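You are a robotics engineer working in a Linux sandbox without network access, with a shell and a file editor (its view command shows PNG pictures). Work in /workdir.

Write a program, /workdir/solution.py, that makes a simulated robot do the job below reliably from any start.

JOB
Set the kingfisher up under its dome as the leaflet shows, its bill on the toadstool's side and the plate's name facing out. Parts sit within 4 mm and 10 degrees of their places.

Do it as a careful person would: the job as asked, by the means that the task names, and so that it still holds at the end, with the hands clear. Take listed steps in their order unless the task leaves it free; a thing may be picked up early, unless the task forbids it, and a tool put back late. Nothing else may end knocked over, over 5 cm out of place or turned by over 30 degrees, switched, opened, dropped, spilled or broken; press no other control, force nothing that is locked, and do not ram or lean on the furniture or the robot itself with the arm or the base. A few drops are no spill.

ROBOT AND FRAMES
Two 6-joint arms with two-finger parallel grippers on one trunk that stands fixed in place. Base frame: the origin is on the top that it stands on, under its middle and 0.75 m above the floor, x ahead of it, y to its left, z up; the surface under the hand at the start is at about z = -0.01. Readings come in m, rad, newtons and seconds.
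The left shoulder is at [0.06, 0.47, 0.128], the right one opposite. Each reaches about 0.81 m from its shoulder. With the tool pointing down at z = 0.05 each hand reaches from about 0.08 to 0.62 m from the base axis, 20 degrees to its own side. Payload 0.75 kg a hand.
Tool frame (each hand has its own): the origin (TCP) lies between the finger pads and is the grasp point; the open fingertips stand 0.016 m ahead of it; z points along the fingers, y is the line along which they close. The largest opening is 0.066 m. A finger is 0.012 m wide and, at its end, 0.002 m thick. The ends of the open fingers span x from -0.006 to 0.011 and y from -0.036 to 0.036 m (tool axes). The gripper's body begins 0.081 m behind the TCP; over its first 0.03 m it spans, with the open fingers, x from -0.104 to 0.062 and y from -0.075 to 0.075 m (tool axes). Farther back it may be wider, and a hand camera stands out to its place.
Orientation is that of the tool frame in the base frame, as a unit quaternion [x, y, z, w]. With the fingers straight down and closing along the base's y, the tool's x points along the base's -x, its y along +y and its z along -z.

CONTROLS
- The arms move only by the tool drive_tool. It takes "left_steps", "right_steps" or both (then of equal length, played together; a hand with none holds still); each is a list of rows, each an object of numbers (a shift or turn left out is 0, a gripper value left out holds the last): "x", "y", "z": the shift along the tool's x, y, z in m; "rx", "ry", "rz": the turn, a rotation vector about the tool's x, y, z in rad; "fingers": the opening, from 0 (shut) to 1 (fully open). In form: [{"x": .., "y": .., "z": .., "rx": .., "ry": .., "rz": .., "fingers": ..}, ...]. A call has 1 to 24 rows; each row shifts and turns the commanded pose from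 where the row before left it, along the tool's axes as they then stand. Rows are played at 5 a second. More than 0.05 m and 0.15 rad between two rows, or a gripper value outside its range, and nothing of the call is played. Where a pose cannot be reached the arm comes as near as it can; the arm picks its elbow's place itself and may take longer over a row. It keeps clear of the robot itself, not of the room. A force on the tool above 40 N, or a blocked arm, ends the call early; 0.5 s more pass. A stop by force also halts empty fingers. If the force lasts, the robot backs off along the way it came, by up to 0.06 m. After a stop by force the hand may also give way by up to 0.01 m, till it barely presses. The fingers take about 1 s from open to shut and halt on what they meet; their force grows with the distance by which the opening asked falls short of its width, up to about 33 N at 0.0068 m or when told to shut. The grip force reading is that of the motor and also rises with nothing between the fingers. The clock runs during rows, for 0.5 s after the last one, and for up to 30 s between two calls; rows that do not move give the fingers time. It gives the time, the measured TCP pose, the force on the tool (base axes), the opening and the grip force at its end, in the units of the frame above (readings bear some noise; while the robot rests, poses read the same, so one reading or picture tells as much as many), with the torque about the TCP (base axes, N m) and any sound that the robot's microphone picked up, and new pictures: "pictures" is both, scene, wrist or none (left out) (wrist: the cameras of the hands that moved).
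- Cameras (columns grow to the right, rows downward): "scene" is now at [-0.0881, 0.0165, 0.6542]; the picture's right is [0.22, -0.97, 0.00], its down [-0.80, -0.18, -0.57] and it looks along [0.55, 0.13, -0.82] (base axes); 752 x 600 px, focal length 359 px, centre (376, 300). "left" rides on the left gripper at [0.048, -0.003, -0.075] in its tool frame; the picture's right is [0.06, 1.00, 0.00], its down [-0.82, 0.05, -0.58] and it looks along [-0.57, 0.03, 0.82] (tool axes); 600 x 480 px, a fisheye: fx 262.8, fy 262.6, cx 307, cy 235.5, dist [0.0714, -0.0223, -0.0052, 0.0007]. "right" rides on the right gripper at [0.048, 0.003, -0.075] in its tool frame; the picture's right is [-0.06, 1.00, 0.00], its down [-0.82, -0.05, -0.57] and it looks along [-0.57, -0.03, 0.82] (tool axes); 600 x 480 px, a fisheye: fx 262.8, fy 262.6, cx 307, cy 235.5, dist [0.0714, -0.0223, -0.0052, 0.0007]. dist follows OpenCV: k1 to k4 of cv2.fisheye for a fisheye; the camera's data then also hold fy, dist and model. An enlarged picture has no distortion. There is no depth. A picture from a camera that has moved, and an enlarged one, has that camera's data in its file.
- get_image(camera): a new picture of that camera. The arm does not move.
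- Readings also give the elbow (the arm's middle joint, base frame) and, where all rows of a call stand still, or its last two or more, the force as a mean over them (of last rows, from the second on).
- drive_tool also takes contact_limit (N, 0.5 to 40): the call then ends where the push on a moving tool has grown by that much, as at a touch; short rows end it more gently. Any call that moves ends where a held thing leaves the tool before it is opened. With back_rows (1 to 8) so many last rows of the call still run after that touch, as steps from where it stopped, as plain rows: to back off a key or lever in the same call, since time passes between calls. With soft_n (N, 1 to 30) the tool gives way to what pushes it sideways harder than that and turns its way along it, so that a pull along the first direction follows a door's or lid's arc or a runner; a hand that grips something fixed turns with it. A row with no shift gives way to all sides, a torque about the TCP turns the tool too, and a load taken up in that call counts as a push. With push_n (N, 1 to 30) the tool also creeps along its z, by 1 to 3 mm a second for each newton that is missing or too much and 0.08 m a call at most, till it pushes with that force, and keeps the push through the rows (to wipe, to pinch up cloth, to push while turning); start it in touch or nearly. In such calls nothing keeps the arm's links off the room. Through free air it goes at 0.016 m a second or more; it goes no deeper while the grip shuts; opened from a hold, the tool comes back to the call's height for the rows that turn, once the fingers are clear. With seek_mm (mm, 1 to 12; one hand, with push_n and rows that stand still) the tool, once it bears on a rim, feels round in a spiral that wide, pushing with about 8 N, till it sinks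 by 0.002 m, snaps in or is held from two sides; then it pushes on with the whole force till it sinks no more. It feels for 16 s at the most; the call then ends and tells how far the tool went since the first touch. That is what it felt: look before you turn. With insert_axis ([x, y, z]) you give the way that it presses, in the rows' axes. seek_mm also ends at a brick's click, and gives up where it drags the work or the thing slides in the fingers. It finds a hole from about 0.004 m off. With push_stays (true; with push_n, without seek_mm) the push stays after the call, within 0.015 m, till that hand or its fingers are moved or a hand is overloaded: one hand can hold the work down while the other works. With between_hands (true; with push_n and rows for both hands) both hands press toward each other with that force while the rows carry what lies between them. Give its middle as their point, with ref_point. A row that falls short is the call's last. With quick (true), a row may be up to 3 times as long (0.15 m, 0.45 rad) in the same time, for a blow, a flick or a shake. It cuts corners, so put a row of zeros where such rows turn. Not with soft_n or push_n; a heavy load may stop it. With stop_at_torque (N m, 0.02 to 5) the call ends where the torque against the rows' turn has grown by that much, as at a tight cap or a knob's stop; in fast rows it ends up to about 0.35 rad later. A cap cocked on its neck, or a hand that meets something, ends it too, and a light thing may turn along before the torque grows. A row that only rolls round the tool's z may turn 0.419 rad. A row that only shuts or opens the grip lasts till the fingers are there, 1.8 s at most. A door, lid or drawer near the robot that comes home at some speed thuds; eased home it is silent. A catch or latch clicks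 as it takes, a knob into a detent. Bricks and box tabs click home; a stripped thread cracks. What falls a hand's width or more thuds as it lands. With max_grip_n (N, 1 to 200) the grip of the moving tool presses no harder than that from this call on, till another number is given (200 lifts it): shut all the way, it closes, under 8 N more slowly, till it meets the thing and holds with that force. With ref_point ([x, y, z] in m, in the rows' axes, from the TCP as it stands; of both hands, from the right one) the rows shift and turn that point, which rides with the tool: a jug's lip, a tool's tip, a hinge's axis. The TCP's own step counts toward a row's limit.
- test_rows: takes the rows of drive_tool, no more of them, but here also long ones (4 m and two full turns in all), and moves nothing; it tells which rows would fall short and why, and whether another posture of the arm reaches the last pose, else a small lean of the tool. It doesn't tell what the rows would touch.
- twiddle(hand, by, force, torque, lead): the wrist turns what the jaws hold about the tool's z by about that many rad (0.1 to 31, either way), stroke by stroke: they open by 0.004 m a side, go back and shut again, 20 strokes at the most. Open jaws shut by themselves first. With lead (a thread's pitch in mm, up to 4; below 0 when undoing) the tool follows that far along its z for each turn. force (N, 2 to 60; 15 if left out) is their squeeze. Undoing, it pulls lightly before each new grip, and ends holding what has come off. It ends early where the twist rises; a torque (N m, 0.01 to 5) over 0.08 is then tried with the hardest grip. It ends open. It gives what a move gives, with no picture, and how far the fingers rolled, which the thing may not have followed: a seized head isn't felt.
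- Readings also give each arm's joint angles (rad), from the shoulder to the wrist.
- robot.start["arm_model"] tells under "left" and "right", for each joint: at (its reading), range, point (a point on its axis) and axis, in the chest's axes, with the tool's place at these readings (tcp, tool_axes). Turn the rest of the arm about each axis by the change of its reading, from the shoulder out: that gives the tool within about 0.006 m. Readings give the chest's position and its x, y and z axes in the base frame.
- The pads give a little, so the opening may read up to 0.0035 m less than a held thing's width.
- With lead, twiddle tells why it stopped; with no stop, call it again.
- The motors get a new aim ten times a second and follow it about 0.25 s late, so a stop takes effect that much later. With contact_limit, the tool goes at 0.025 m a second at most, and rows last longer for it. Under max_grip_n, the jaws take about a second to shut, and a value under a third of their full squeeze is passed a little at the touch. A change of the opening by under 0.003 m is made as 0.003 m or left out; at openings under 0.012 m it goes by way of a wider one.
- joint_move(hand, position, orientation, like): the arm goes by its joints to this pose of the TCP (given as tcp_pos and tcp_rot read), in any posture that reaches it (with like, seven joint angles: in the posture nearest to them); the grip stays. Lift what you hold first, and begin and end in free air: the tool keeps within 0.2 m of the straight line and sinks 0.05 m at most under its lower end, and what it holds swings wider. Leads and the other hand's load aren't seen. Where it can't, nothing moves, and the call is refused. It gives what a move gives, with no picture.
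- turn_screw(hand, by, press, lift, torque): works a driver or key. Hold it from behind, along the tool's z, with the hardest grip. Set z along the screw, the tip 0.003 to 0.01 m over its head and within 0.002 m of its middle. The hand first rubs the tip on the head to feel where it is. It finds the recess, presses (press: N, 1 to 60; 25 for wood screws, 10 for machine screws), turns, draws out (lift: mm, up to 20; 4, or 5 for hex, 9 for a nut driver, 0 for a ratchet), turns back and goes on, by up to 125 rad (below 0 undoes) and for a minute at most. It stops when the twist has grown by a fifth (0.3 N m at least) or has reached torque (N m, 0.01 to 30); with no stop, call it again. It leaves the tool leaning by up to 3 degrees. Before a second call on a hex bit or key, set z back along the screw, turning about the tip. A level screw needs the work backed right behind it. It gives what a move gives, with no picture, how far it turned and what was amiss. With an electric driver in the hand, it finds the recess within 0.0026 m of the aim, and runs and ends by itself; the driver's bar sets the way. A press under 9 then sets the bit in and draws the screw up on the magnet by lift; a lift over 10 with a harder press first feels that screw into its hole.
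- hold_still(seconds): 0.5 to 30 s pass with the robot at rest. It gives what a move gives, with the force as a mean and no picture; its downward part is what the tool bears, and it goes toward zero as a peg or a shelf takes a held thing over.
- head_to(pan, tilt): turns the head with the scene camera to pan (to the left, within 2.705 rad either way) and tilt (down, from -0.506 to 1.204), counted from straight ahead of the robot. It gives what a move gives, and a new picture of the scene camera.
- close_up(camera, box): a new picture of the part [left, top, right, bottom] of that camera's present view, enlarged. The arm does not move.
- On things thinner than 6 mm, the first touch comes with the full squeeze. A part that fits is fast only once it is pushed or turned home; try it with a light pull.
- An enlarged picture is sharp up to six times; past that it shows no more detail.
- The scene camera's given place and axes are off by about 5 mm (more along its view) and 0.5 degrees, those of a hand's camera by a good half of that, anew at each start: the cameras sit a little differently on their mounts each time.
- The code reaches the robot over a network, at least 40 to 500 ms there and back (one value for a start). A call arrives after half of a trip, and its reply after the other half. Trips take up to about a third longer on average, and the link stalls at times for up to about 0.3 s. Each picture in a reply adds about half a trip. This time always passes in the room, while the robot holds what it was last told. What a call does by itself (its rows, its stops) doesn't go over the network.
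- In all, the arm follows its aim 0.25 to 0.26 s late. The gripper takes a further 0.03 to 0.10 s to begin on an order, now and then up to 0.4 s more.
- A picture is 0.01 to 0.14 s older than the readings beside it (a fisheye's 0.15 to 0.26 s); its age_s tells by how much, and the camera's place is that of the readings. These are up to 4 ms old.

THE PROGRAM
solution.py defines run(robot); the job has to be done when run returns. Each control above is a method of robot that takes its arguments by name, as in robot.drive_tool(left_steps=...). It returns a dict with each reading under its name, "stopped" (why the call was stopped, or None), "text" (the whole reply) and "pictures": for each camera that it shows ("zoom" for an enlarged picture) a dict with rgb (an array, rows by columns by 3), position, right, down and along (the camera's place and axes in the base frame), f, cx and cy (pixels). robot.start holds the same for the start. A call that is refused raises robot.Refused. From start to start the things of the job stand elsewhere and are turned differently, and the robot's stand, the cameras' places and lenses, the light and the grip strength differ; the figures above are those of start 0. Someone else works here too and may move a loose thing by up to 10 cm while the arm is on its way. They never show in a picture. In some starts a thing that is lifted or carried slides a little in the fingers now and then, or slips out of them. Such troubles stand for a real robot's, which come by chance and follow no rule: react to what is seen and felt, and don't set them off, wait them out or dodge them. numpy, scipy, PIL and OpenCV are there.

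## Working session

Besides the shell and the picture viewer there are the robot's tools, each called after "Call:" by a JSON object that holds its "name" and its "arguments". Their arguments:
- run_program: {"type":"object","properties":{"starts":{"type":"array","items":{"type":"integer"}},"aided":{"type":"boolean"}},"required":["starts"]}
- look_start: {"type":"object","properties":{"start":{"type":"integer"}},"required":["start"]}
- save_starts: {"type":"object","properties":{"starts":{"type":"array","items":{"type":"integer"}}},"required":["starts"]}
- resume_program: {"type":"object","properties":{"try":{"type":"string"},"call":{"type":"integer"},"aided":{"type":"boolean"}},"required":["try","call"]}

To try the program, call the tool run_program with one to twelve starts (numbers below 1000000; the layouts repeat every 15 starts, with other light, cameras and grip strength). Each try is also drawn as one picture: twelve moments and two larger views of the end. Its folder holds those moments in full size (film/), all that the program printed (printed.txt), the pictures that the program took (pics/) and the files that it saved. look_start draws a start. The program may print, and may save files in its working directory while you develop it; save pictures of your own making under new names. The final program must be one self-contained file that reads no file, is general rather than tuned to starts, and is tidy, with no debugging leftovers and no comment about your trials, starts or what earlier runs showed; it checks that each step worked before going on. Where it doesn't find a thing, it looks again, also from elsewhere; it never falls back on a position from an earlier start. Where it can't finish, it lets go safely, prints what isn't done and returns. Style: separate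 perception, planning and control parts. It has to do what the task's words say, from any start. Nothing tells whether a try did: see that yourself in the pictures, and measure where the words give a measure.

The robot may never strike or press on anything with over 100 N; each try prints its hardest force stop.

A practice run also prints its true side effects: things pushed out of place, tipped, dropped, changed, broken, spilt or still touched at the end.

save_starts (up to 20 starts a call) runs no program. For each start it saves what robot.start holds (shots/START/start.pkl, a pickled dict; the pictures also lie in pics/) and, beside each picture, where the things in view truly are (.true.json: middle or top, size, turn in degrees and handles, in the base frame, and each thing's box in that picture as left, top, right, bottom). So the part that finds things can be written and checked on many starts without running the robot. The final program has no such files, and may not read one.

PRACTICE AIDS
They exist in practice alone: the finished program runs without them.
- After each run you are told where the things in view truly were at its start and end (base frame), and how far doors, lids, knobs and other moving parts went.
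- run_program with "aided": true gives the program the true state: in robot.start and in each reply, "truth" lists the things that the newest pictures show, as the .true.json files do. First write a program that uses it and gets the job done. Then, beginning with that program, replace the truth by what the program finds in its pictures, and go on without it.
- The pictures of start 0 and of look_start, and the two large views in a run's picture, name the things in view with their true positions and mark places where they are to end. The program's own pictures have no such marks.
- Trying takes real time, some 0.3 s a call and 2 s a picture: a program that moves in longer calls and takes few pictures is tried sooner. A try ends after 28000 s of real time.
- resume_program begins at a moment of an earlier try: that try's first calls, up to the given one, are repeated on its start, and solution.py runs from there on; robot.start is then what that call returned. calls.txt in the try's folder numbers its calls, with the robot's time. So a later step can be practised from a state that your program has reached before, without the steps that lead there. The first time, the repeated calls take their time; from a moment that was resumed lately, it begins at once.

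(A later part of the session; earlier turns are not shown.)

```bash
cd /workdir && cat src/10_geom.py src/20_shapes.py src/25_models.py
```

```text
"""Mounts the kingfisher under its dome: stump, bulrushes, toadstool, bird, plate, dome.

Perception fits solid models of the things to the edges in the pictures; this gives the things'
poses and also the hand's true one. Planning chooses grips and free ways among these models.
Control leads the soft arms there in short moves, each checked by a new look.
"""

import contextlib
import itertools
from dataclasses import dataclass

import cv2
import numpy as np
from scipy.ndimage import gaussian_filter1d, uniform_filter1d
from scipy.spatial import ConvexHull
from scipy.spatial.transform import Rotation

MM = 0.001
DEG = np.pi / 180
UP = np.array([0.0, 0.0, 1.0])
IDENTITY = np.eye(4)


class Failure(Exception):
    """A step did not work."""


# ----------------------------------------------------------------------------
# Geometry: poses are 4 x 4 matrices
# ----------------------------------------------------------------------------

def pose_of(position=(0, 0, 0), turn=(0, 0, 0)):
    pose = np.eye(4)
    pose[:3, :3] = Rotation.from_rotvec(turn).as_matrix()
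    pose[:3, 3] = position
    return pose


def upright(position, yaw):
    return pose_of(position, (0, 0, yaw))


def inverse(pose):
    result = np.eye(4)
    result[:3, :3] = pose[:3, :3].T
    result[:3, 3] = -pose[:3, :3].T @ pose[:3, 3]
    return result


def apply(pose, points):
    return np.asarray(points) @ pose[:3, :3].T + pose[:3, 3]


def nudged(pose, shift=(0, 0, 0), turn=(0, 0, 0)):
    """The pose shifted, and turned about its own origin, along the base's axes."""
    result = pose_of(pose[:3, 3] + shift, turn)
    result[:3, :3] = result[:3, :3] @ pose[:3, :3]
    return result


def carried(pose, origin, target):
    """The pose shifted and turned, along the base's axes, as far as `target` is from `origin`."""
    result = target @ inverse(origin) @ pose
    result[:3, 3] = (pose + target - origin)[:3, 3]
    return result


def raised(pose, height):
    return nudged(pose, UP * height)


def backed(pose, distance):
    return pose @ pose_of(-UP * distance)


def difference(pose, other):
    """The shift and turn (six numbers, base axes) that take `other` to `pose`."""
    turn = Rotation.from_matrix(pose[:3, :3] @ other[:3, :3].T).as_rotvec()
    return np.r_[pose[:3, 3] - other[:3, 3], turn]


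def length(vector):
    return np.linalg.norm(vector, axis=-1)


def extent(move):
    """One size for a shift and turn, in which a radian counts as 0.3 m."""
    return max(length(move[:3]), 0.3 * length(move[3:]))


def unit(vector):
    return vector / np.maximum(length(vector), 1e-12)[..., None]


def yaw_of(pose):
    return np.arctan2(pose[1, 0] - pose[0, 1], pose[0, 0] + pose[1, 1])


def lean_of(pose):
    return np.arccos(np.clip(pose[2, 2], -1, 1))


def wrapped(angle):
    return (angle + np.pi) % (2 * np.pi) - np.pi


# ----------------------------------------------------------------------------
# Perception: shapes, built from convex solids and measured in millimetres
# ----------------------------------------------------------------------------

class Edges:
    """Points along edges, each with its direction and the normals of its two faces."""

    def __init__(self, starts, ends, first, second, colour, creases):
        spans = ends - starts
        spacing = max(0.5 * MM, np.ptp(starts, axis=0).max() / 80)
        counts = np.ceil(length(spans) / spacing).astype(int)
        edge = np.repeat(np.arange(len(spans)), counts)
        along = np.concatenate([(np.arange(n) + 0.5) / n for n in counts])
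        self.points = starts[edge] + along[:, None] * spans[edge]
        self.tangents = unit(spans)[edge]
        self.first, self.second = first[edge], second[edge]
        self.creases = creases[edge]
        self.colour = colour

    def seen_from(self, eye):
        """Points, directions, outward directions and is-outline flags of the edges that show."""
        rays = unit(eye - self.points)
        first, second = (rays * self.first).sum(1), (rays * self.second).sum(1)
        outline = first * second < 0
        shown = outline | (self.creases & (first > 0.12) & (second > 0.12))
        outward = self.first * abs(second)[:, None] + self.second * abs(first)[:, None]
        return self.points[shown], self.tangents[shown], outward[shown], outline[shown]


class Solid:
    """The convex hull of some corners. One without a colour hides things but is not traced."""

    def __init__(self, corners, colour=None, creases=False):
        self.corners = np.asarray(corners, float) * MM
        self.colour = colour
        hull = ConvexHull(self.corners)
        self.planes = np.unique(hull.equations.round(7), axis=0)
        self.centre = (self.corners.min(0) + self.corners.max(0)) / 2
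        self.radius = length(self.corners - self.centre).max()
        face, corner = np.nonzero(hull.neighbors > np.arange(len(hull.neighbors))[:, None])
        first, second = hull.equations[face, :3], hull.equations[hull.neighbors[face, corner], :3]
        starts = self.corners[hull.simplices[face, (corner + 1) % 3]]
        ends = self.corners[hull.simplices[face, (corner + 2) % 3]]
        bend = (first * second).sum(1)
        real = bend < 0.9999
        self.edges = Edges(starts[real], ends[real], first[real], second[real], colour,
                           (bend[real] < 0.4) & creases)

    def distance(self, points):
        """A lower bound of each point's distance from the solid; negative inside."""
        return (points @ self.planes[:, :3].T + self.planes[:, 3]).max(-1)

    def stretch(self, eye, rays, margin):
        """Where unit rays from the eye enter and leave the solid; they miss if entry > exit."""
        entry, leave = np.full(len(rays), np.inf), np.full(len(rays), -np.inf)
        near = length(np.cross(rays, self.centre - eye)) < self.radius + 2 * abs(margin)
        if near.any():
            slope = rays[near] @ self.planes[:, :3].T
            slope[abs(slope) < 1e-9] = 1e-9
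            reach = (margin - self.planes[:, :3] @ eye - self.planes[:, 3]) / slope
            entry[near] = np.where(slope < 0, reach, 0).max(1)
            leave[near] = np.where(slope > 0, reach, np.inf).min(1)
        return entry, leave


class Hole(Edges):
    """The dark mouth of a chamfered hole; its corners run anticlockwise."""

    def __init__(self, corners):
        self.corners = np.asarray(corners, float) * MM
        ends = np.roll(self.corners, -1, axis=0)
        inward = unit(np.cross(UP, ends - self.corners))
        super().__init__(self.corners, ends, unit(inward + UP), -inward, "hole",
                         np.ones(len(ends), bool))

    def seen_from(self, eye):
        rays = unit(eye - self.points)
        shown = ((rays * self.first).sum(1) > 0) & (rays[:, 2] > 0.25)
        return self.points[shown], self.tangents[shown], self.second[shown], self.creases[shown]


class GlassRim(Hole):
    """The middle of a pale band that shows all round, through glass."""

    WIDTH = 2.5 * MM

    def __init__(self, corners):
        super().__init__(corners)
        self.colour = "glass rim"

    def seen_from(self, eye):
        return self.points, self.tangents, self.second, ~self.creases


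class Shape:
    """Solids and holes. Edges of other things within `margin` of its outline are not trusted.

    A clear shape hides nothing; a ragged one has no true edges within its own colour;
    a lathed one is the same whichever way it is turned about its z.
    """

    def __init__(self, solids, holes=(), margin=0.0, clear=False, ragged=False, lathed=False):
        self.solids, self.holes, self.margin = solids, list(holes), margin * MM
        self.clear, self.ragged, self.lathed = clear, ragged, lathed
        self.traced = [solid.edges for solid in solids if solid.colour] + self.holes
        self.corners = np.vstack([solid.corners for solid in solids])
        self.centre = (self.corners.min(0) + self.corners.max(0)) / 2
        self.radius = length(self.corners - self.centre).max()
        points = np.vstack([self.corners] + [solid.edges.points for solid in solids])
        cells = np.round(points * 10 / self.radius)
        self.skin = points[np.unique(cells, axis=0, return_index=True)[1]]


def ring(radius, z, sides=20, at=(0, 0), phase=0.0):
    angles = (np.arange(sides) + phase) * 2 * np.pi / sides
    return np.c_[at[0] + radius * np.cos(angles), at[1] + radius * np.sin(angles), np.full(sides, z)]


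def turned(profile, colour=None, creases=False, **ring_options):
    """A solid of revolution from (radius, height) pairs."""
    return Solid(np.vstack([ring(r, z, **ring_options) for r, z in profile]), colour, creases)


def limb(start, end, sections, colour, sides=16):
    """Oval sections, each (share of the way, offset, half depth, half width), along a line."""
    way = np.subtract(end, start)
    deep = unit(np.cross((0, 1, 0), way))
    wide = unit(np.cross(way, deep))
    return Solid([start + share * way + (offset + depth * c) * deep + width * s * wide
                  for share, offset, depth, width in sections
                  for c, s, _ in ring(1, 0, sides, phase=0.5)], colour)


def rod(start, end, radius, colour):
    return limb(start, end, [(0, 0, radius, radius), (1, 0, radius, radius)], colour, sides=8)


def egg(centre, radii, colour):
    ball = np.vstack([ring(np.sin(angle), np.cos(angle), 16) for angle in np.linspace(0.2, np.pi - 0.2, 9)])
    return Solid(centre + ball * radii, colour)


def box(xs, ys, zs, colour=None, creases=False):
    return Solid(list(itertools.product(xs, ys, zs)), colour, creases)


def oblong(half_x, half_y, z, at):
    return [(at[0] + sx * half_x, at[1] + sy * half_y, z)
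            for sx, sy in ((1, 1), (-1, 1), (-1, -1), (1, -1))]


# Limits of each colour's log brightness, log red/green and log blue/green.
COLOURS = {
    "table": ((4.2, 5.1), (-0.12, 0.0), (-0.40, -0.24)),
    "wood": ((3.8, 5.6), (0.22, 0.55), (-0.90, -0.42)),
    "moss": ((3.2, 5.0), (-0.2, 0.03), (-1.3, -0.45)),
    "ebony": ((2.5, 4.2), (0.02, 0.35), (-0.4, 0.0)),
    "lacquer": ((2.5, 4.05), (-0.12, 0.35), (-0.42, 0.0)),
    "hole": ((0.0, 3.4), (-0.2, 0.4), (-0.8, 0.1)),
    "bark": ((2.9, 4.45), (0.15, 0.5), (-0.7, -0.2)),
    "stem": ((3.0, 4.7), (-0.15, 0.15), (-1.6, -0.55)),
    "cap": ((3.0, 5.2), (0.65, 2.2), (-1.1, 0.1)),
    "cream": ((3.7, 5.6), (0.02, 0.4), (-0.6, -0.12)),
    "brass": ((3.0, 5.4), (0.05, 0.7), (-2.0, -0.7)),
    "blue": ((2.4, 5.0), (-1.9, -0.2), (-0.2, 0.4)),
    "rust": ((3.2, 4.9), (0.3, 1.0), (-1.3, -0.4)),
    "horn": ((2.5, 4.1), (-0.05, 0.35), (-0.5, 0.0)),
    "wire": ((3.0, 5.6), (-0.15, 0.4), (-0.8, 0.0)),
    "finger": ((0.0, 4.0), (-0.1, 0.2), (-0.5, 0.05)),
    "paper": ((4.8, 5.7), (0.03, 0.2), (-0.3, -0.08)),
    "glass": ((0.0, 9.0), (-9.0, 9.0), (-9.0, 9.0)),
    "glass rim": ((0.0, 9.0), (-0.25, 0.1), (-0.5, 0.0)),
}
TONE_TOLERANCE = np.array([0.2, 0.05, 0.08])
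TABLE_RGB = np.array([112.0, 120.0, 85.0])

# Places on the plinth, in mm from the middle of the moss; the plate's slot is on the -y side.
MORTISE = (6, 0)
RUSH_HOLES = ((-22, 36), (26, 36))
TOADSTOOL_HOLE = (-20, -38)
SLOT = (0, -78.5)
RIM_LEVEL = -7
WIRE_Y = 6.5
STUMP_HEIGHT = 32
KNOB = 182.8


def plinth_shape():
    solids = [turned([(92, -30), (92, -26.4)], "lacquer", sides=48),
              turned([(89.1, -26.4), (89.1, -9.2), (87.9, RIM_LEVEL)], "lacquer", sides=48),
              turned([(62, RIM_LEVEL), (62, 0)], "moss", sides=24)]
    holes = [Hole(oblong(8.35, 5.3, -1.2, MORTISE)), Hole(oblong(15.7, 2.7, RIM_LEVEL - 1.2, SLOT)),
             Hole(ring(3.3, -1.2, at=TOADSTOOL_HOLE))]
    return Shape(solids, holes + [Hole(ring(2.25, -1.2, at=at)) for at in RUSH_HOLES], margin=-0.5, ragged=True)


def block_shape(half_length, half_width):
    return Shape([box((-half_length, half_length), (-half_width, half_width), (-24, 0), "wood", creases=True)],
                 margin=-0.5)


def stump_shape():
    """Two seven-sided columns make the fourteen ridges."""
    tiers = ([(18.75, 0), (15.03, 8.86)], [(15.03, 8.86), (15.62, STUMP_HEIGHT)])
    trunk = [turned(tier, "bark", sides=7, phase=phase) for tier in tiers for phase in (0.25, 0.75)]
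    tenon = box((-7.91, 7.91), (-4.94, 4.94), (-14.87, 0), "wood")
    holes = [Hole(ring(1.76, 30.88, at=(0, y))) for y in (-WIRE_Y, WIRE_Y)]
    return Shape(trunk + [tenon], holes, margin=0.2, ragged=True)


def bulrush_shape():
    peg = turned([(1.41, -15), (1.97, -13.9), (1.97, 0)], "stem", sides=12)
    collar = turned([(4.37, 0), (4.37, 3.96)], "stem")
    stalk = turned([(1.99, 3.96), (2.04, 66.44)], "stem", sides=12)
    spike = turned([(4.21, 66.44), (6.41, 68.96), (6.41, 96.89), (2.84, 101.08)], "bark")
    tip = turned([(0.8, 101.08), (0.8, 109.78)], "stem", sides=8)
    return Shape([peg, collar, stalk, spike, tip], margin=0.5, lathed=True)


def toadstool_shape():
    """The crown of the cap is left untraced, as its spots blur the outline."""
    peg = turned([(1.76, -15), (3.06, -12.99), (3.06, 0)], "cream")
    foot = turned([(6.57, 0), (5.11, 6.29)], "cream")
    stalk = turned([(5.11, 6.29), (4.85, 18)], "cream")
    brim = turned([(9.2, 18), (11.65, 20), (11.84, 23), (11.72, 27), (10.32, 29)], "cap")
    crown = turned([(10.32, 29), (8.8, 31), (3.3, 34.5)])
    return Shape([peg, foot, stalk, brim, crown], margin=0.5, ragged=True, lathed=True)


def bird_shape():
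    """The bill points along -x; the wires hang from the origin."""
    tail, nape = (28.3, 0, 5.2), (-18.2, 0, 56.7)
    back = [(0.02, -1, 3.2, 7), (0.2, -0.7, 10.4, 11.2), (0.42, -1.3, 14.3, 14.8), (0.68, -2, 15.4, 17.3)]
    neck = [(0.6, -2.9, 15.6, 13.3), (0.8, -2.4, 9.4, 13.4), (1, -0.8, 9.3, 10.5)]
    breast = [(0.12, -8.3, 2, 3), (0.36, -9.8, 8.6, 10.9), (0.56, -8.1, 10.3, 12.6), (0.95, -10.2, 4, 5)]
    head = egg((-19.2, 0, 60.3), (12.5, 11.5, 11.6), "blue")
    bill = limb((-31, 0, 59.8), (-51.2, 0, 57.2), [(0, 0, 3.4, 3.5), (1, 0, 0.6, 0.6)], "horn", 6)
    solids = [limb(tail, nape, back, "blue"), limb(tail, nape, neck, "blue"), limb(tail, nape, breast, "rust"),
              head, bill]
    for side in (-1, 1):
        ankle = np.array([0.1, side * 5.4, 2])
        wire = turned([(1.1, -14), (1.5, -13), (1.5, 0)], "wire", sides=12, at=(0, side * WIRE_Y))
        leg = rod(ankle, (5.6, side * 5.5, 12), 0.8, "horn")
        toes = [rod(ankle, ankle + (x, y, 0.1), 0.5, "horn")
                for x, y in ((-5.4, -2.5), (-6.6, 0), (-5.4, 2.5), (3.8, 0))]
        solids += [wire, leg, *toes]
    return Shape(solids, margin=0.5, ragged=True)


def plate_shape():
    """The name is on the -y face."""
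    face = box((-22.76, 22.76), (-1.49, 1.49), (0.25, 18.43), "brass", creases=True)
    tab = box((-14.95, 14.95), (-1.5, 1.5), (-9.14, 0.25), "brass")
    return Shape([face, tab], margin=0.5)


def dome_shape():
    vault = [(66.9 * np.cos(angle), 99.3 + 62.8 * np.sin(angle)) for angle in np.linspace(0, 1.45, 12)]
    bell = turned([(66.9, 0)] + vault, "glass", sides=36)
    knob = egg((0, 0, KNOB), (14, 14, 13.2), "glass")
    neck = turned([(12, 162), (9, 174)])
    return Shape([bell, knob, neck], [GlassRim(ring(65.8, 1.1, 48))], clear=True, lathed=True)


def leaflet_shape():
    """A tent of card; the origin is the middle of the printed face's lower edge."""
    return Shape([Solid([(x, y, z) for x in (-210, 210) for y, z in ((0, 0), (193, 0), (96, 265))], "paper")])


def mast_shape(head):
    """The robot's turret and the mast up to its head."""
    mast = np.vstack([ring(35, 0, 8), ring(35, head[2] / MM, 8, at=head[:2] / MM)])
    return Shape([turned([(72, -10), (72, 85)]), turned([(45, 85), (45, 160)]), Solid(mast)], clear=True)


def pedestal_shape():
    """The foot of an arm, with most of the room that the robot keeps round it."""
    return Shape([turned([(108, -10), (108, 72), (98, 88)]), turned([(55, 88), (35, 160)])], clear=True)


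def finger_shape(side):
    root = [(-18.8, 4.4, -30), (15.3, 4.4, -30), (-15.8, 19, -30), (17.6, 19, -30)]
    tip = list(itertools.product((-2.4, 7.6), (-0.15, 1.2), (16,)))
    knuckle = list(itertools.product((-27, 25), (7, 24), (-55, -80)))
    mirror = (1, side, 1)
    return Shape([Solid(np.multiply(tip + root, mirror), "finger"),
                  Solid(np.multiply(root + knuckle, mirror) + (0, 0, 0.5))], margin=1.0)


def hand_shape():
    """The rail, the wrist, the hand camera and the housing opposite it."""
    return Shape([box((-26, 26), (-76, 76), (-108, -80)), box((-32, 32), (-36, 36), (-215, -108)),
                  box((38, 66), (-15, 10), (-100, -71)), box((-118, -26), (-24, 24), (-150, -98))],
                 margin=3.0)


def link_shape(half_width, span):
    return Shape([box((-half_width, half_width), (-half_width, half_width), span)], margin=8.0)
```

```bash
cd /workdir && cat src/30_track.py src/35_search.py
```

```text
# ----------------------------------------------------------------------------
# Perception: fitting shapes to the edges in pictures
# ----------------------------------------------------------------------------

def tones(rgb):
    """Log brightness, log red/green and log blue/green."""
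    logs = np.log(np.asarray(rgb, np.float32) + 10)
    return np.stack([logs.mean(-1), logs[..., 0] - logs[..., 1], logs[..., 2] - logs[..., 1]], -1)


def likeness(tone, limits):
    """1 for a tone within a colour's limits, falling to 0 outside them."""
    outside = np.maximum(np.maximum(limits[..., 0] - tone, tone - limits[..., 1]), 0)
    return np.exp(-0.5 * ((outside / TONE_TOLERANCE) ** 2).sum(-1))


class Body:
    """Something with a pose: a thing with a shape, or a camera without one.

    The pose of a body that rides on another is given in that one's frame.
    """

    def __init__(self, name, shape, pose=IDENTITY, rides_on=None):
        self.name, self.shape, self.local, self.rides_on = name, shape, pose, rides_on

    @property
    def pose(self):
        return self.local if self.rides_on is None else self.rides_on.pose @ self.local

    @pose.setter
    def pose(self, pose):
        self.local = pose if self.rides_on is None else inverse(self.rides_on.pose) @ pose

    def ride_on(self, carrier):
        pose, self.rides_on = self.pose, carrier
        self.pose = pose

    def chain(self):
        """The body and all that carries it."""
        return [self] + ([] if self.rides_on is None else self.rides_on.chain())


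class View:
    """A picture without distortion, and the body of the camera that took it."""

    def __init__(self, picture, camera, gains=1.0):
        self.rgb = np.asarray(picture["rgb"], np.float32) * np.float32(gains)
        self.smooth = cv2.GaussianBlur(self.rgb, (0, 0), 0.7)
        self.f = picture["f"]
        self.centre = np.array([picture["cx"], picture["cy"]]) - 0.5
        self.size = np.array(self.rgb.shape[1::-1])
        self.camera = camera

    def project(self, points):
        local = apply(inverse(self.camera.pose), points)
        return self.centre + self.f * local[..., :2] / np.maximum(local[..., 2:], 1e-4)

    def holds(self, pixels, border=0):
        return ((pixels >= border) & (pixels <= self.size - 1 - border)).all(-1)

    def on_level(self, pixels, z):
        """The points at height z that the pixels show."""
        pixels, pose = np.asarray(pixels, float), self.camera.pose
        rays = np.concatenate([(pixels - self.centre) / self.f, np.ones_like(pixels[..., :1])], -1)
        rays = rays @ pose[:3, :3].T
        return pose[:3, 3] + rays * (z - pose[2, 3]) / np.minimum(rays[..., 2:], -1e-3)

    def colours_at(self, pixels):
        flat = pixels.reshape(len(pixels), -1, 2).astype(np.float32)
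        found = cv2.remap(self.smooth, flat, None, cv2.INTER_LINEAR, borderMode=cv2.BORDER_REPLICATE)
        return found.reshape(pixels.shape[:-1] + (3,))

    def mask(self, colour):
        return (likeness(tones(self.smooth), np.array(COLOURS[colour])) > 0.7).astype(np.uint8)


class Trace:
    """The edge points of one body that a view should show, and the picture's edges near them."""

    SPACING = 5

    def __init__(self, view, body, others):
        self.view, self.body = view, body
        pose, eye = body.pose, view.camera.pose[:3, 3]
        found = [edges.seen_from(apply(inverse(pose), eye)) for edges in body.shape.traced]
        group = np.concatenate([np.full(len(f[0]), i) for i, f in enumerate(found)])
        points, tangents, outward, outline = (np.concatenate(column) for column in zip(*found))
        pixels = view.project(apply(pose, points))
        keep = np.flatnonzero(view.holds(pixels, 5))
        cells = np.c_[pixels[keep] // self.SPACING, group[keep]] @ [1, 1e3, 1e6]
        keep = keep[np.unique(cells, return_index=True)[1]]
        hidden, blends = self._sight(eye, apply(pose, points[keep]), group[keep], others)
        hidden |= blends & body.shape.ragged
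        keep = keep[~hidden]
        self.points, self.pixels, self.group = points[keep], pixels[keep], group[keep]
        self.contrasts = outline[keep] & ~blends[~hidden] & (not body.shape.clear)
        along = unit(view.project(apply(pose, self.points + 1e-4 * tangents[keep])) - self.pixels)
        out = view.project(apply(pose, self.points + 1e-4 * unit(outward[keep]))) - self.pixels
        normals = np.c_[along[:, 1], -along[:, 0]]
        self.normals = normals * np.where((normals * out).sum(1) < 0, -1, 1)[:, None]

    def _sight(self, eye, points, group, others):
        """Which points are hidden, and which lie before a background of their own colour."""
        traced = self.body.shape.traced
        colours = np.array([edges.colour for edges in traced])[group]
        reach, rays = length(points - eye), unit(points - eye)
        hidden, blends = np.zeros(len(points), bool), np.zeros(len(points), bool)
        behind = np.full(len(points), np.inf)
        for body in [self.body] + [other for other in others if other is not self.body]:
            if body.shape.clear or body is self.view.camera.rides_on:
                continue
            own, back = body is self.body, inverse(body.pose)
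            local_eye, local_rays = apply(back, eye), rays @ back[:3, :3].T
            for solid in body.shape.solids:
                entry, leave = solid.stretch(local_eye, local_rays,
                                             -0.03 * MM if own else body.shape.margin)
                hit = entry < leave
                slack = np.where(own & (colours == "hole"), 8 * MM, 0.05 * MM)
                hidden |= hit & (entry < reach - slack)
                nearest = hit & (entry < behind)
                behind[nearest] = entry[nearest]
                blends[nearest] = colours[nearest] == solid.colour
        return hidden, blends

    def search(self, reach):
        """Find the likeliest edges within `reach` pixels across each point."""
        steps = np.arange(-reach - 5, reach + 6)
        along = self.normals[:, ::-1] * [1, -1]
        grid = (self.pixels[:, None, None] + steps[:, None, None] * self.normals[:, None, None]
                + np.linspace(-3, 3, 5)[:, None] * along[:, None, None])
        profile = self.view.colours_at(grid).mean(2)
        level = uniform_filter1d(profile.mean(-1), 9, axis=1) + 20
        jump = length(np.gradient(profile, axis=1))
        limits = np.array([COLOURS[edges.colour] for edges in self.body.shape.traced])[self.group]
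        own = likeness(tones(uniform_filter1d(profile, 3, axis=1)), limits[:, None])
        band = np.array([isinstance(edges, GlassRim) for edges in self.body.shape.traced])[self.group]
        if band.any():
            jump[band] = self._paleness(profile[band])
            own[band] = np.roll(own[band], -3, axis=1)
        before, middle, after = jump[:, 4:-6], jump[:, 5:-5], jump[:, 6:-4]
        strength = (middle / level[:, 5:-5]) ** 2
        faint = 0.015 if self.body.shape.clear else 0.04
        score = strength / (strength + faint ** 2) * (0.03 + 0.97 * own[:, 2:-8])
        score *= 1 - 0.7 * self.contrasts[:, None] * own[:, 8:-2]
        score *= (middle >= before) & (middle > after) & self.view.holds(grid[:, 5:-5, 2], 2)
        best = np.argsort(-score, axis=1)[:, :5]
        fraction = 0.5 * (before - after) / np.minimum(before - 2 * middle + after, -1e-6)
        self.offsets = np.take_along_axis(steps[5:-5] + np.clip(fraction, -0.5, 0.5), best, 1)
        self.scores = np.take_along_axis(score, best, 1)

    def _paleness(self, profile):
        """By how much a band as wide as the dome's rim is paler than both its sides."""
        depth = length(self.body.pose[:3, 3] - self.view.camera.pose[:3, 3])
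        half = int(np.clip(0.5 * GlassRim.WIDTH * self.view.f / depth + 2, 2, 5))
        pale = gaussian_filter1d(profile @ (-0.2, 0.3, 0.7), 0.3 * half, axis=1)
        inner, outer = np.roll(pale, half, axis=1), np.roll(pale, -half, axis=1)
        return np.maximum(pale - (inner + outer) / 2 - 0.35 * abs(inner - outer), 0)

    def pulls(self, blur):
        """How far each point is drawn along its normal (pixels), and with what weight."""
        moved = self.view.project(apply(self.body.pose, self.points)) - self.pixels
        gaps = self.offsets - (moved * self.normals).sum(1)[:, None]
        votes = self.scores ** 2 * np.exp(-0.5 * (gaps / blur) ** 2)
        total = votes.sum(1)
        return (votes * gaps).sum(1) / (total + 1e-12), total / (total + 0.08)

    def slopes(self, free):
        """How each point moves along its normal as each free body shifts and turns."""
        camera, points = self.view.camera.pose, apply(self.body.pose, self.points)
        local = apply(inverse(camera), points)
        depth = np.maximum(local[:, 2:], 1e-3)
        push = np.c_[self.normals, -(self.normals * local[:, :2] / depth).sum(1)]
        push = (push * self.view.f / depth) @ camera[:3, :3].T
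        columns = []
        for body in free:
            sign = int(body in self.body.chain()) - int(body in self.view.camera.chain())
            columns.append(sign * np.c_[push, np.cross(points - body.pose[:3, 3], push)])
        return np.hstack(columns)


class Belief:
    """How far a body may be from its expected pose (else its present one), in mm and degrees.

    Shift and turn count along the axes of `frame` (given in the body's own) and about its origin.
    """

    def __init__(self, body, shift, turn, frame=IDENTITY, expected=None):
        self.body, self.frame = body, frame
        self.expected = body.local if expected is None else expected
        self.spread = np.r_[np.broadcast_to(shift, 3) * MM, np.broadcast_to(turn, 3) * DEG]
        if body.shape is not None and body.shape.lathed:
            self.spread[5] = 0.01 * DEG

    def terms(self):
        """The scaled deviation from the expected pose, and its slopes."""
        error = difference(inverse(self.expected @ self.frame) @ self.body.local @ self.frame, np.eye(4))
        pose = self.body.pose
        frame = pose @ self.frame
        axes, arm = frame[:3, :3].T, frame[:3, 3] - pose[:3, 3]
        slopes = np.block([[axes, np.cross(arm, axes)], [np.zeros((3, 3)), axes]])
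        return error / self.spread, slopes / self.spread[:, None]


def fit(views, traced, others, beliefs, reaches=(16, 8, 4, 3)):
    """Move the bodies of `beliefs` till the edges of `traced` lie on those in the views.

    `others` only hide things. Returns the traces of the last pass.
    """
    free = [belief.body for belief in beliefs]
    traces = []
    for reach in reaches:
        traces = [Trace(view, body, traced + others) for view in views for body in traced]
        traces = [trace for trace in traces if len(trace.points)]
        for trace in traces:
            trace.search(reach)
        for blur in np.geomspace(0.6 * reach, max(0.2 * reach, 0.8), 6 if free else 0):
            normal, right = np.zeros((6 * len(free),) * 2), np.zeros(6 * len(free))
            for trace in traces:
                pull, weight = trace.pulls(blur)
                slopes = trace.slopes(free)
                weighted = slopes.T * weight / (0.5 + blur) ** 2
                normal += weighted @ slopes
                right += weighted @ pull
            for i, belief in enumerate(beliefs):
                error, slopes = belief.terms()
                block = slice(6 * i, 6 * i + 6)
                normal[block, block] += slopes.T @ slopes
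                right[block] -= slopes.T @ error
            steps = np.linalg.solve(normal, right).reshape(-1, 6)
            for body, step in sorted(zip(free, steps), key=lambda pair: -len(pair[0].chain())):
                body.pose = nudged(body.pose, step[:3], step[3:])
    return traces


def support(traces, body=None, view=None):
    """The share of the expected edge points (of one body, in one view) that the pictures confirm."""
    weights = [trace.pulls(1.5)[1] for trace in traces if body in (None, trace.body) and view in (None, trace.view)]
    return sum(weight.sum() for weight in weights) / (sum(map(len, weights)) + 8)


# ----------------------------------------------------------------------------
# Perception: searching for things whose place is not known
# ----------------------------------------------------------------------------

def grid(*axes):
    return np.stack(np.meshgrid(*axes, indexing="ij"), -1)


def span(limit, step):
    return np.arange(-round(limit / step), round(limit / step) + 1) * step


def moves_in(frame, x=(0,), y=(0,), z=(0,), rx=(0,), ry=(0,), rz=(0,)):
    """Every combination of these shifts (mm) and turns (degrees) in a frame, as poses."""
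    combined = grid(x, y, z, rx, ry, rz).reshape(-1, 6)
    moves = np.tile(np.eye(4), (len(combined), 1, 1))
    moves[:, :3, :3] = Rotation.from_rotvec(combined[:, 3:] * DEG).as_matrix()
    moves[:, :3, 3] = combined[:, :3] * MM
    return frame @ moves @ inverse(frame)


def sample(image, pixels):
    return cv2.remap(image, pixels.astype(np.float32), None, cv2.INTER_LINEAR)


class EdgeMap:
    """How strongly, and in which direction, edges run near each pixel of a view."""

    def __init__(self, view, spread):
        self.view = view
        level = cv2.blur(view.smooth.mean(-1), (9, 9))[..., None] + 20
        down, right = np.array(np.gradient(view.smooth, axis=(0, 1))) / level
        tensor = np.dstack([(right * right - down * down).sum(-1), 2 * (right * down).sum(-1)])
        energy = (right * right + down * down).sum(-1)
        tensor, energy = (cv2.GaussianBlur(image, (0, 0), spread) for image in (tensor, energy))
        self.field = tensor / (energy + 2 * np.percentile(energy, 25) + 1e-5)[..., None]

    def best(self, trace, moves, count=1, group=None):
        """The moves that lay a trace (or one of its edge groups) on edges best, with their scores."""
        chosen = np.flatnonzero((trace.group == group) | (group is None))
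        chosen = chosen[::1 + len(chosen) // 150]
        if len(chosen) < 10:
            return []
        points, (x, y) = apply(trace.body.pose, trace.points[chosen]), trace.normals[chosen].T
        pixels = self.view.project(points @ moves[:, :3, :3].transpose(0, 2, 1) + moves[:, None, :3, 3])
        found = sample(self.field, pixels)
        agreement = (found * np.c_[x * x - y * y, 2 * x * y]).sum(-1)
        scores, matches = np.maximum(4 * agreement - 3 * length(found), 0).mean(1), []
        for _ in range(count):
            at = scores.argmax()
            matches.append((moves[at], scores[at]))
            scores[length(pixels[:, ::8] - pixels[at, ::8]).mean(1) < 8] = -1
        return matches


class TopView:
    """A view of the table, redrawn from above as if everything lay at one height."""

    CELL = 4 * MM

    def __init__(self, view, level):
        self.places = grid(np.arange(-0.15, 0.85, self.CELL), np.arange(-0.6, 0.7, self.CELL), [level])[:, :, 0]
        self.tones = tones(sample(view.smooth, view.project(self.places)))

    def matches(self, pattern, radius, yaws, count=1):
        """The best poses of a pattern: x and y in mm to weights by colour."""
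        steps = span(radius, self.CELL) / MM
        around = grid(steps, steps, [0])[:, :, 0]
        shares = {colour: likeness(self.tones, np.array(COLOURS[colour])).astype(np.float32)
                  for colour in pattern(steps, steps)}
        scores = []
        for yaw in yaws:
            local = apply(upright((0, 0, 0), -yaw), around)
            weights = pattern(local[..., 0], local[..., 1])
            total = sum(np.maximum(weight, 0).sum() for weight in weights.values())
            scores.append(sum(cv2.filter2D(shares[colour], -1, np.float32(weight / total))
                              for colour, weight in weights.items()))
        best, turn, found = np.max(scores, 0), np.argmax(scores, 0), []
        for _ in range(count):
            at = np.unravel_index(best.argmax(), best.shape)
            found.append(upright(self.places[at], yaws[turn[at]]))
            best[length(self.places - self.places[at]) < 0.06] = -1
        return found


def plinth_pattern(x, y):
    radius = np.hypot(x, y)
    return {"moss": 1.0 * (radius < 60), "ebony": 1.0 * (abs(radius - 77) < 12) - 0.5 * (radius < 60)}


def block_pattern(half_length, half_width):
    def pattern(x, y):
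        beyond = np.maximum(abs(x) - half_length, abs(y) - half_width)
        return {"wood": 1.0 * (beyond < 4) - (abs(beyond - 16) < 8)}
    return pattern


def leaflet_pattern(x, y):
    """The lower edge of the printed face, with the table before it."""
    before = (abs(x) < 210) * (abs(y + 22) < 18)
    beside = (abs(abs(x) - 240) < 20) * (abs(y - 15) < 20)
    return {"paper": 1.0 * (abs(x) < 205) * (abs(y - 22) < 18) - before - 3.0 * beside, "table": 0.5 * before}


def search_walls(view, level, reached):
    """Planes (outward normal, distance) along the table's far and side edges, as a wall may stand behind any.

    They are set back behind the points that the arms have already `reached`.
    """
    green = cv2.morphologyEx(view.mask("table"), cv2.MORPH_OPEN, np.ones((5, 5), np.uint8))
    patches, _ = cv2.findContours(green, cv2.RETR_EXTERNAL, cv2.CHAIN_APPROX_SIMPLE)
    pixels = [patch[:, 0] for patch in patches if cv2.contourArea(patch) > 1000]
    if not pixels:
        raise Failure("the table is not to be seen")
    hull = cv2.convexHull(np.float32(view.on_level(np.vstack(pixels), level)[:, :2]))
    corners = cv2.approxPolyDP(hull, 0.015, True)[:, 0]
    sides = np.roll(corners, -1, 0) - corners
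    normals = unit(sides[length(sides) > 0.2, ::-1] * (1, -1))
    normals = normals[normals[:, 0] > -0.3]
    return np.c_[normals, (np.vstack([corners, reached[:, :2]]) @ normals.T).max(0) + 15 * MM]


def search_dome(view, dome, level, others):
    """The likeliest poses of the dome on the table."""
    edges, found = EdgeMap(view, 0.8), []
    moves = moves_in(np.eye(4), span(50, 2), span(50, 2))
    table = view.mask("table").astype(np.float32)
    for centre in grid(np.arange(0, 0.65, 0.1), np.arange(-0.4, 0.55, 0.1), [level]).reshape(-1, 3):
        trace = Trace(view, Body(dome.name, dome.shape, pose_of(centre)), others)
        for move, score in edges.best(trace, moves):
            pose = move @ pose_of(centre)
            on_table = sample(table, view.project(apply(pose, ring(55, 0)[None] * MM))).mean()
            found.append((pose, score * min(2 * on_table, len(trace.points) / 60, 1)))
    return [pose for pose, _ in sorted(found, key=lambda match: -match[1])[:5]]


def best_fit(views, traced, others, mover, poses, belief, reaches, toll=0.0):
    """Fit from each pose of the mover in turn; keep the best and return its support.

    `belief` makes the mover's Belief. The first pose is only given up for a clearly better one,
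    and each millimetre away from it costs a `toll` of support.
    """
    results = []
    for rank, pose in enumerate(poses):
        mover.pose = pose
        found = support(fit(views, traced, others, [belief(mover)], reaches))
        away = length(apply(mover.pose - poses[0], mover.shape.centre)) / MM
        results.append((found - 0.03 * (rank > 0) - toll * away, found, mover.pose))
    log("    best_fit", traced[0].name, [round(float(r[0]), 2) for r in results], level=2)  # DEV
    _, found, mover.pose = max(results, key=lambda result: result[0])
    return found


def within(shift, turn):
    return lambda body: Belief(body, shift, turn)


def search_near(view, body, others, mover, frame, stages):
    """Poses of the mover that lay the body on edges. Each stage is an edge group and moves in a frame."""
    edges, start, frame = EdgeMap(view, 1.5), mover.pose, inverse(body.pose) @ frame
    poses = [start]
    for group, ranges in stages:
        found = []
        for pose in poses:
            mover.pose = pose
            for move, _ in edges.best(Trace(view, body, others), moves_in(body.pose @ frame, **ranges), 3, group):
                found.append((move if mover in body.chain() else inverse(move)) @ pose)
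        poses = found
    mover.pose = start
    return poses


def search_yaws(view, host, riders, yaws):
    """The poses of a host, turned by the few yaws at which holes and riders lie on their own colours."""
    spots = [(apply(host.pose, hole.corners.mean(0)), "hole", 1 + len(hole.points) / 20)
             for hole in host.shape.holes]
    spots += [(apply(rider.pose, solid.centre), solid.colour, 2.0) for rider in riders
              for solid in rider.shape.solids if solid.colour and solid.centre[2] > 0 and solid.radius > 8 * MM]
    moves, tone, scores = moves_in(host.pose, rz=yaws), tones(view.smooth), np.zeros(len(yaws))
    for point, colour, weight in spots:
        share = cv2.blur(likeness(tone, np.array(COLOURS[colour])).astype(np.float32), (5, 5))
        scores += weight * sample(share, view.project(moves[None, :, :3] @ np.r_[point, 1]))[0]
    poses = []
    while len(poses) < 3 and scores.max() >= 0:
        best = scores.argmax()
        poses.append(moves[best] @ host.pose)
        scores[abs(wrapped((yaws - yaws[best]) * DEG)) < 8 * DEG] = -1
    return poses
```

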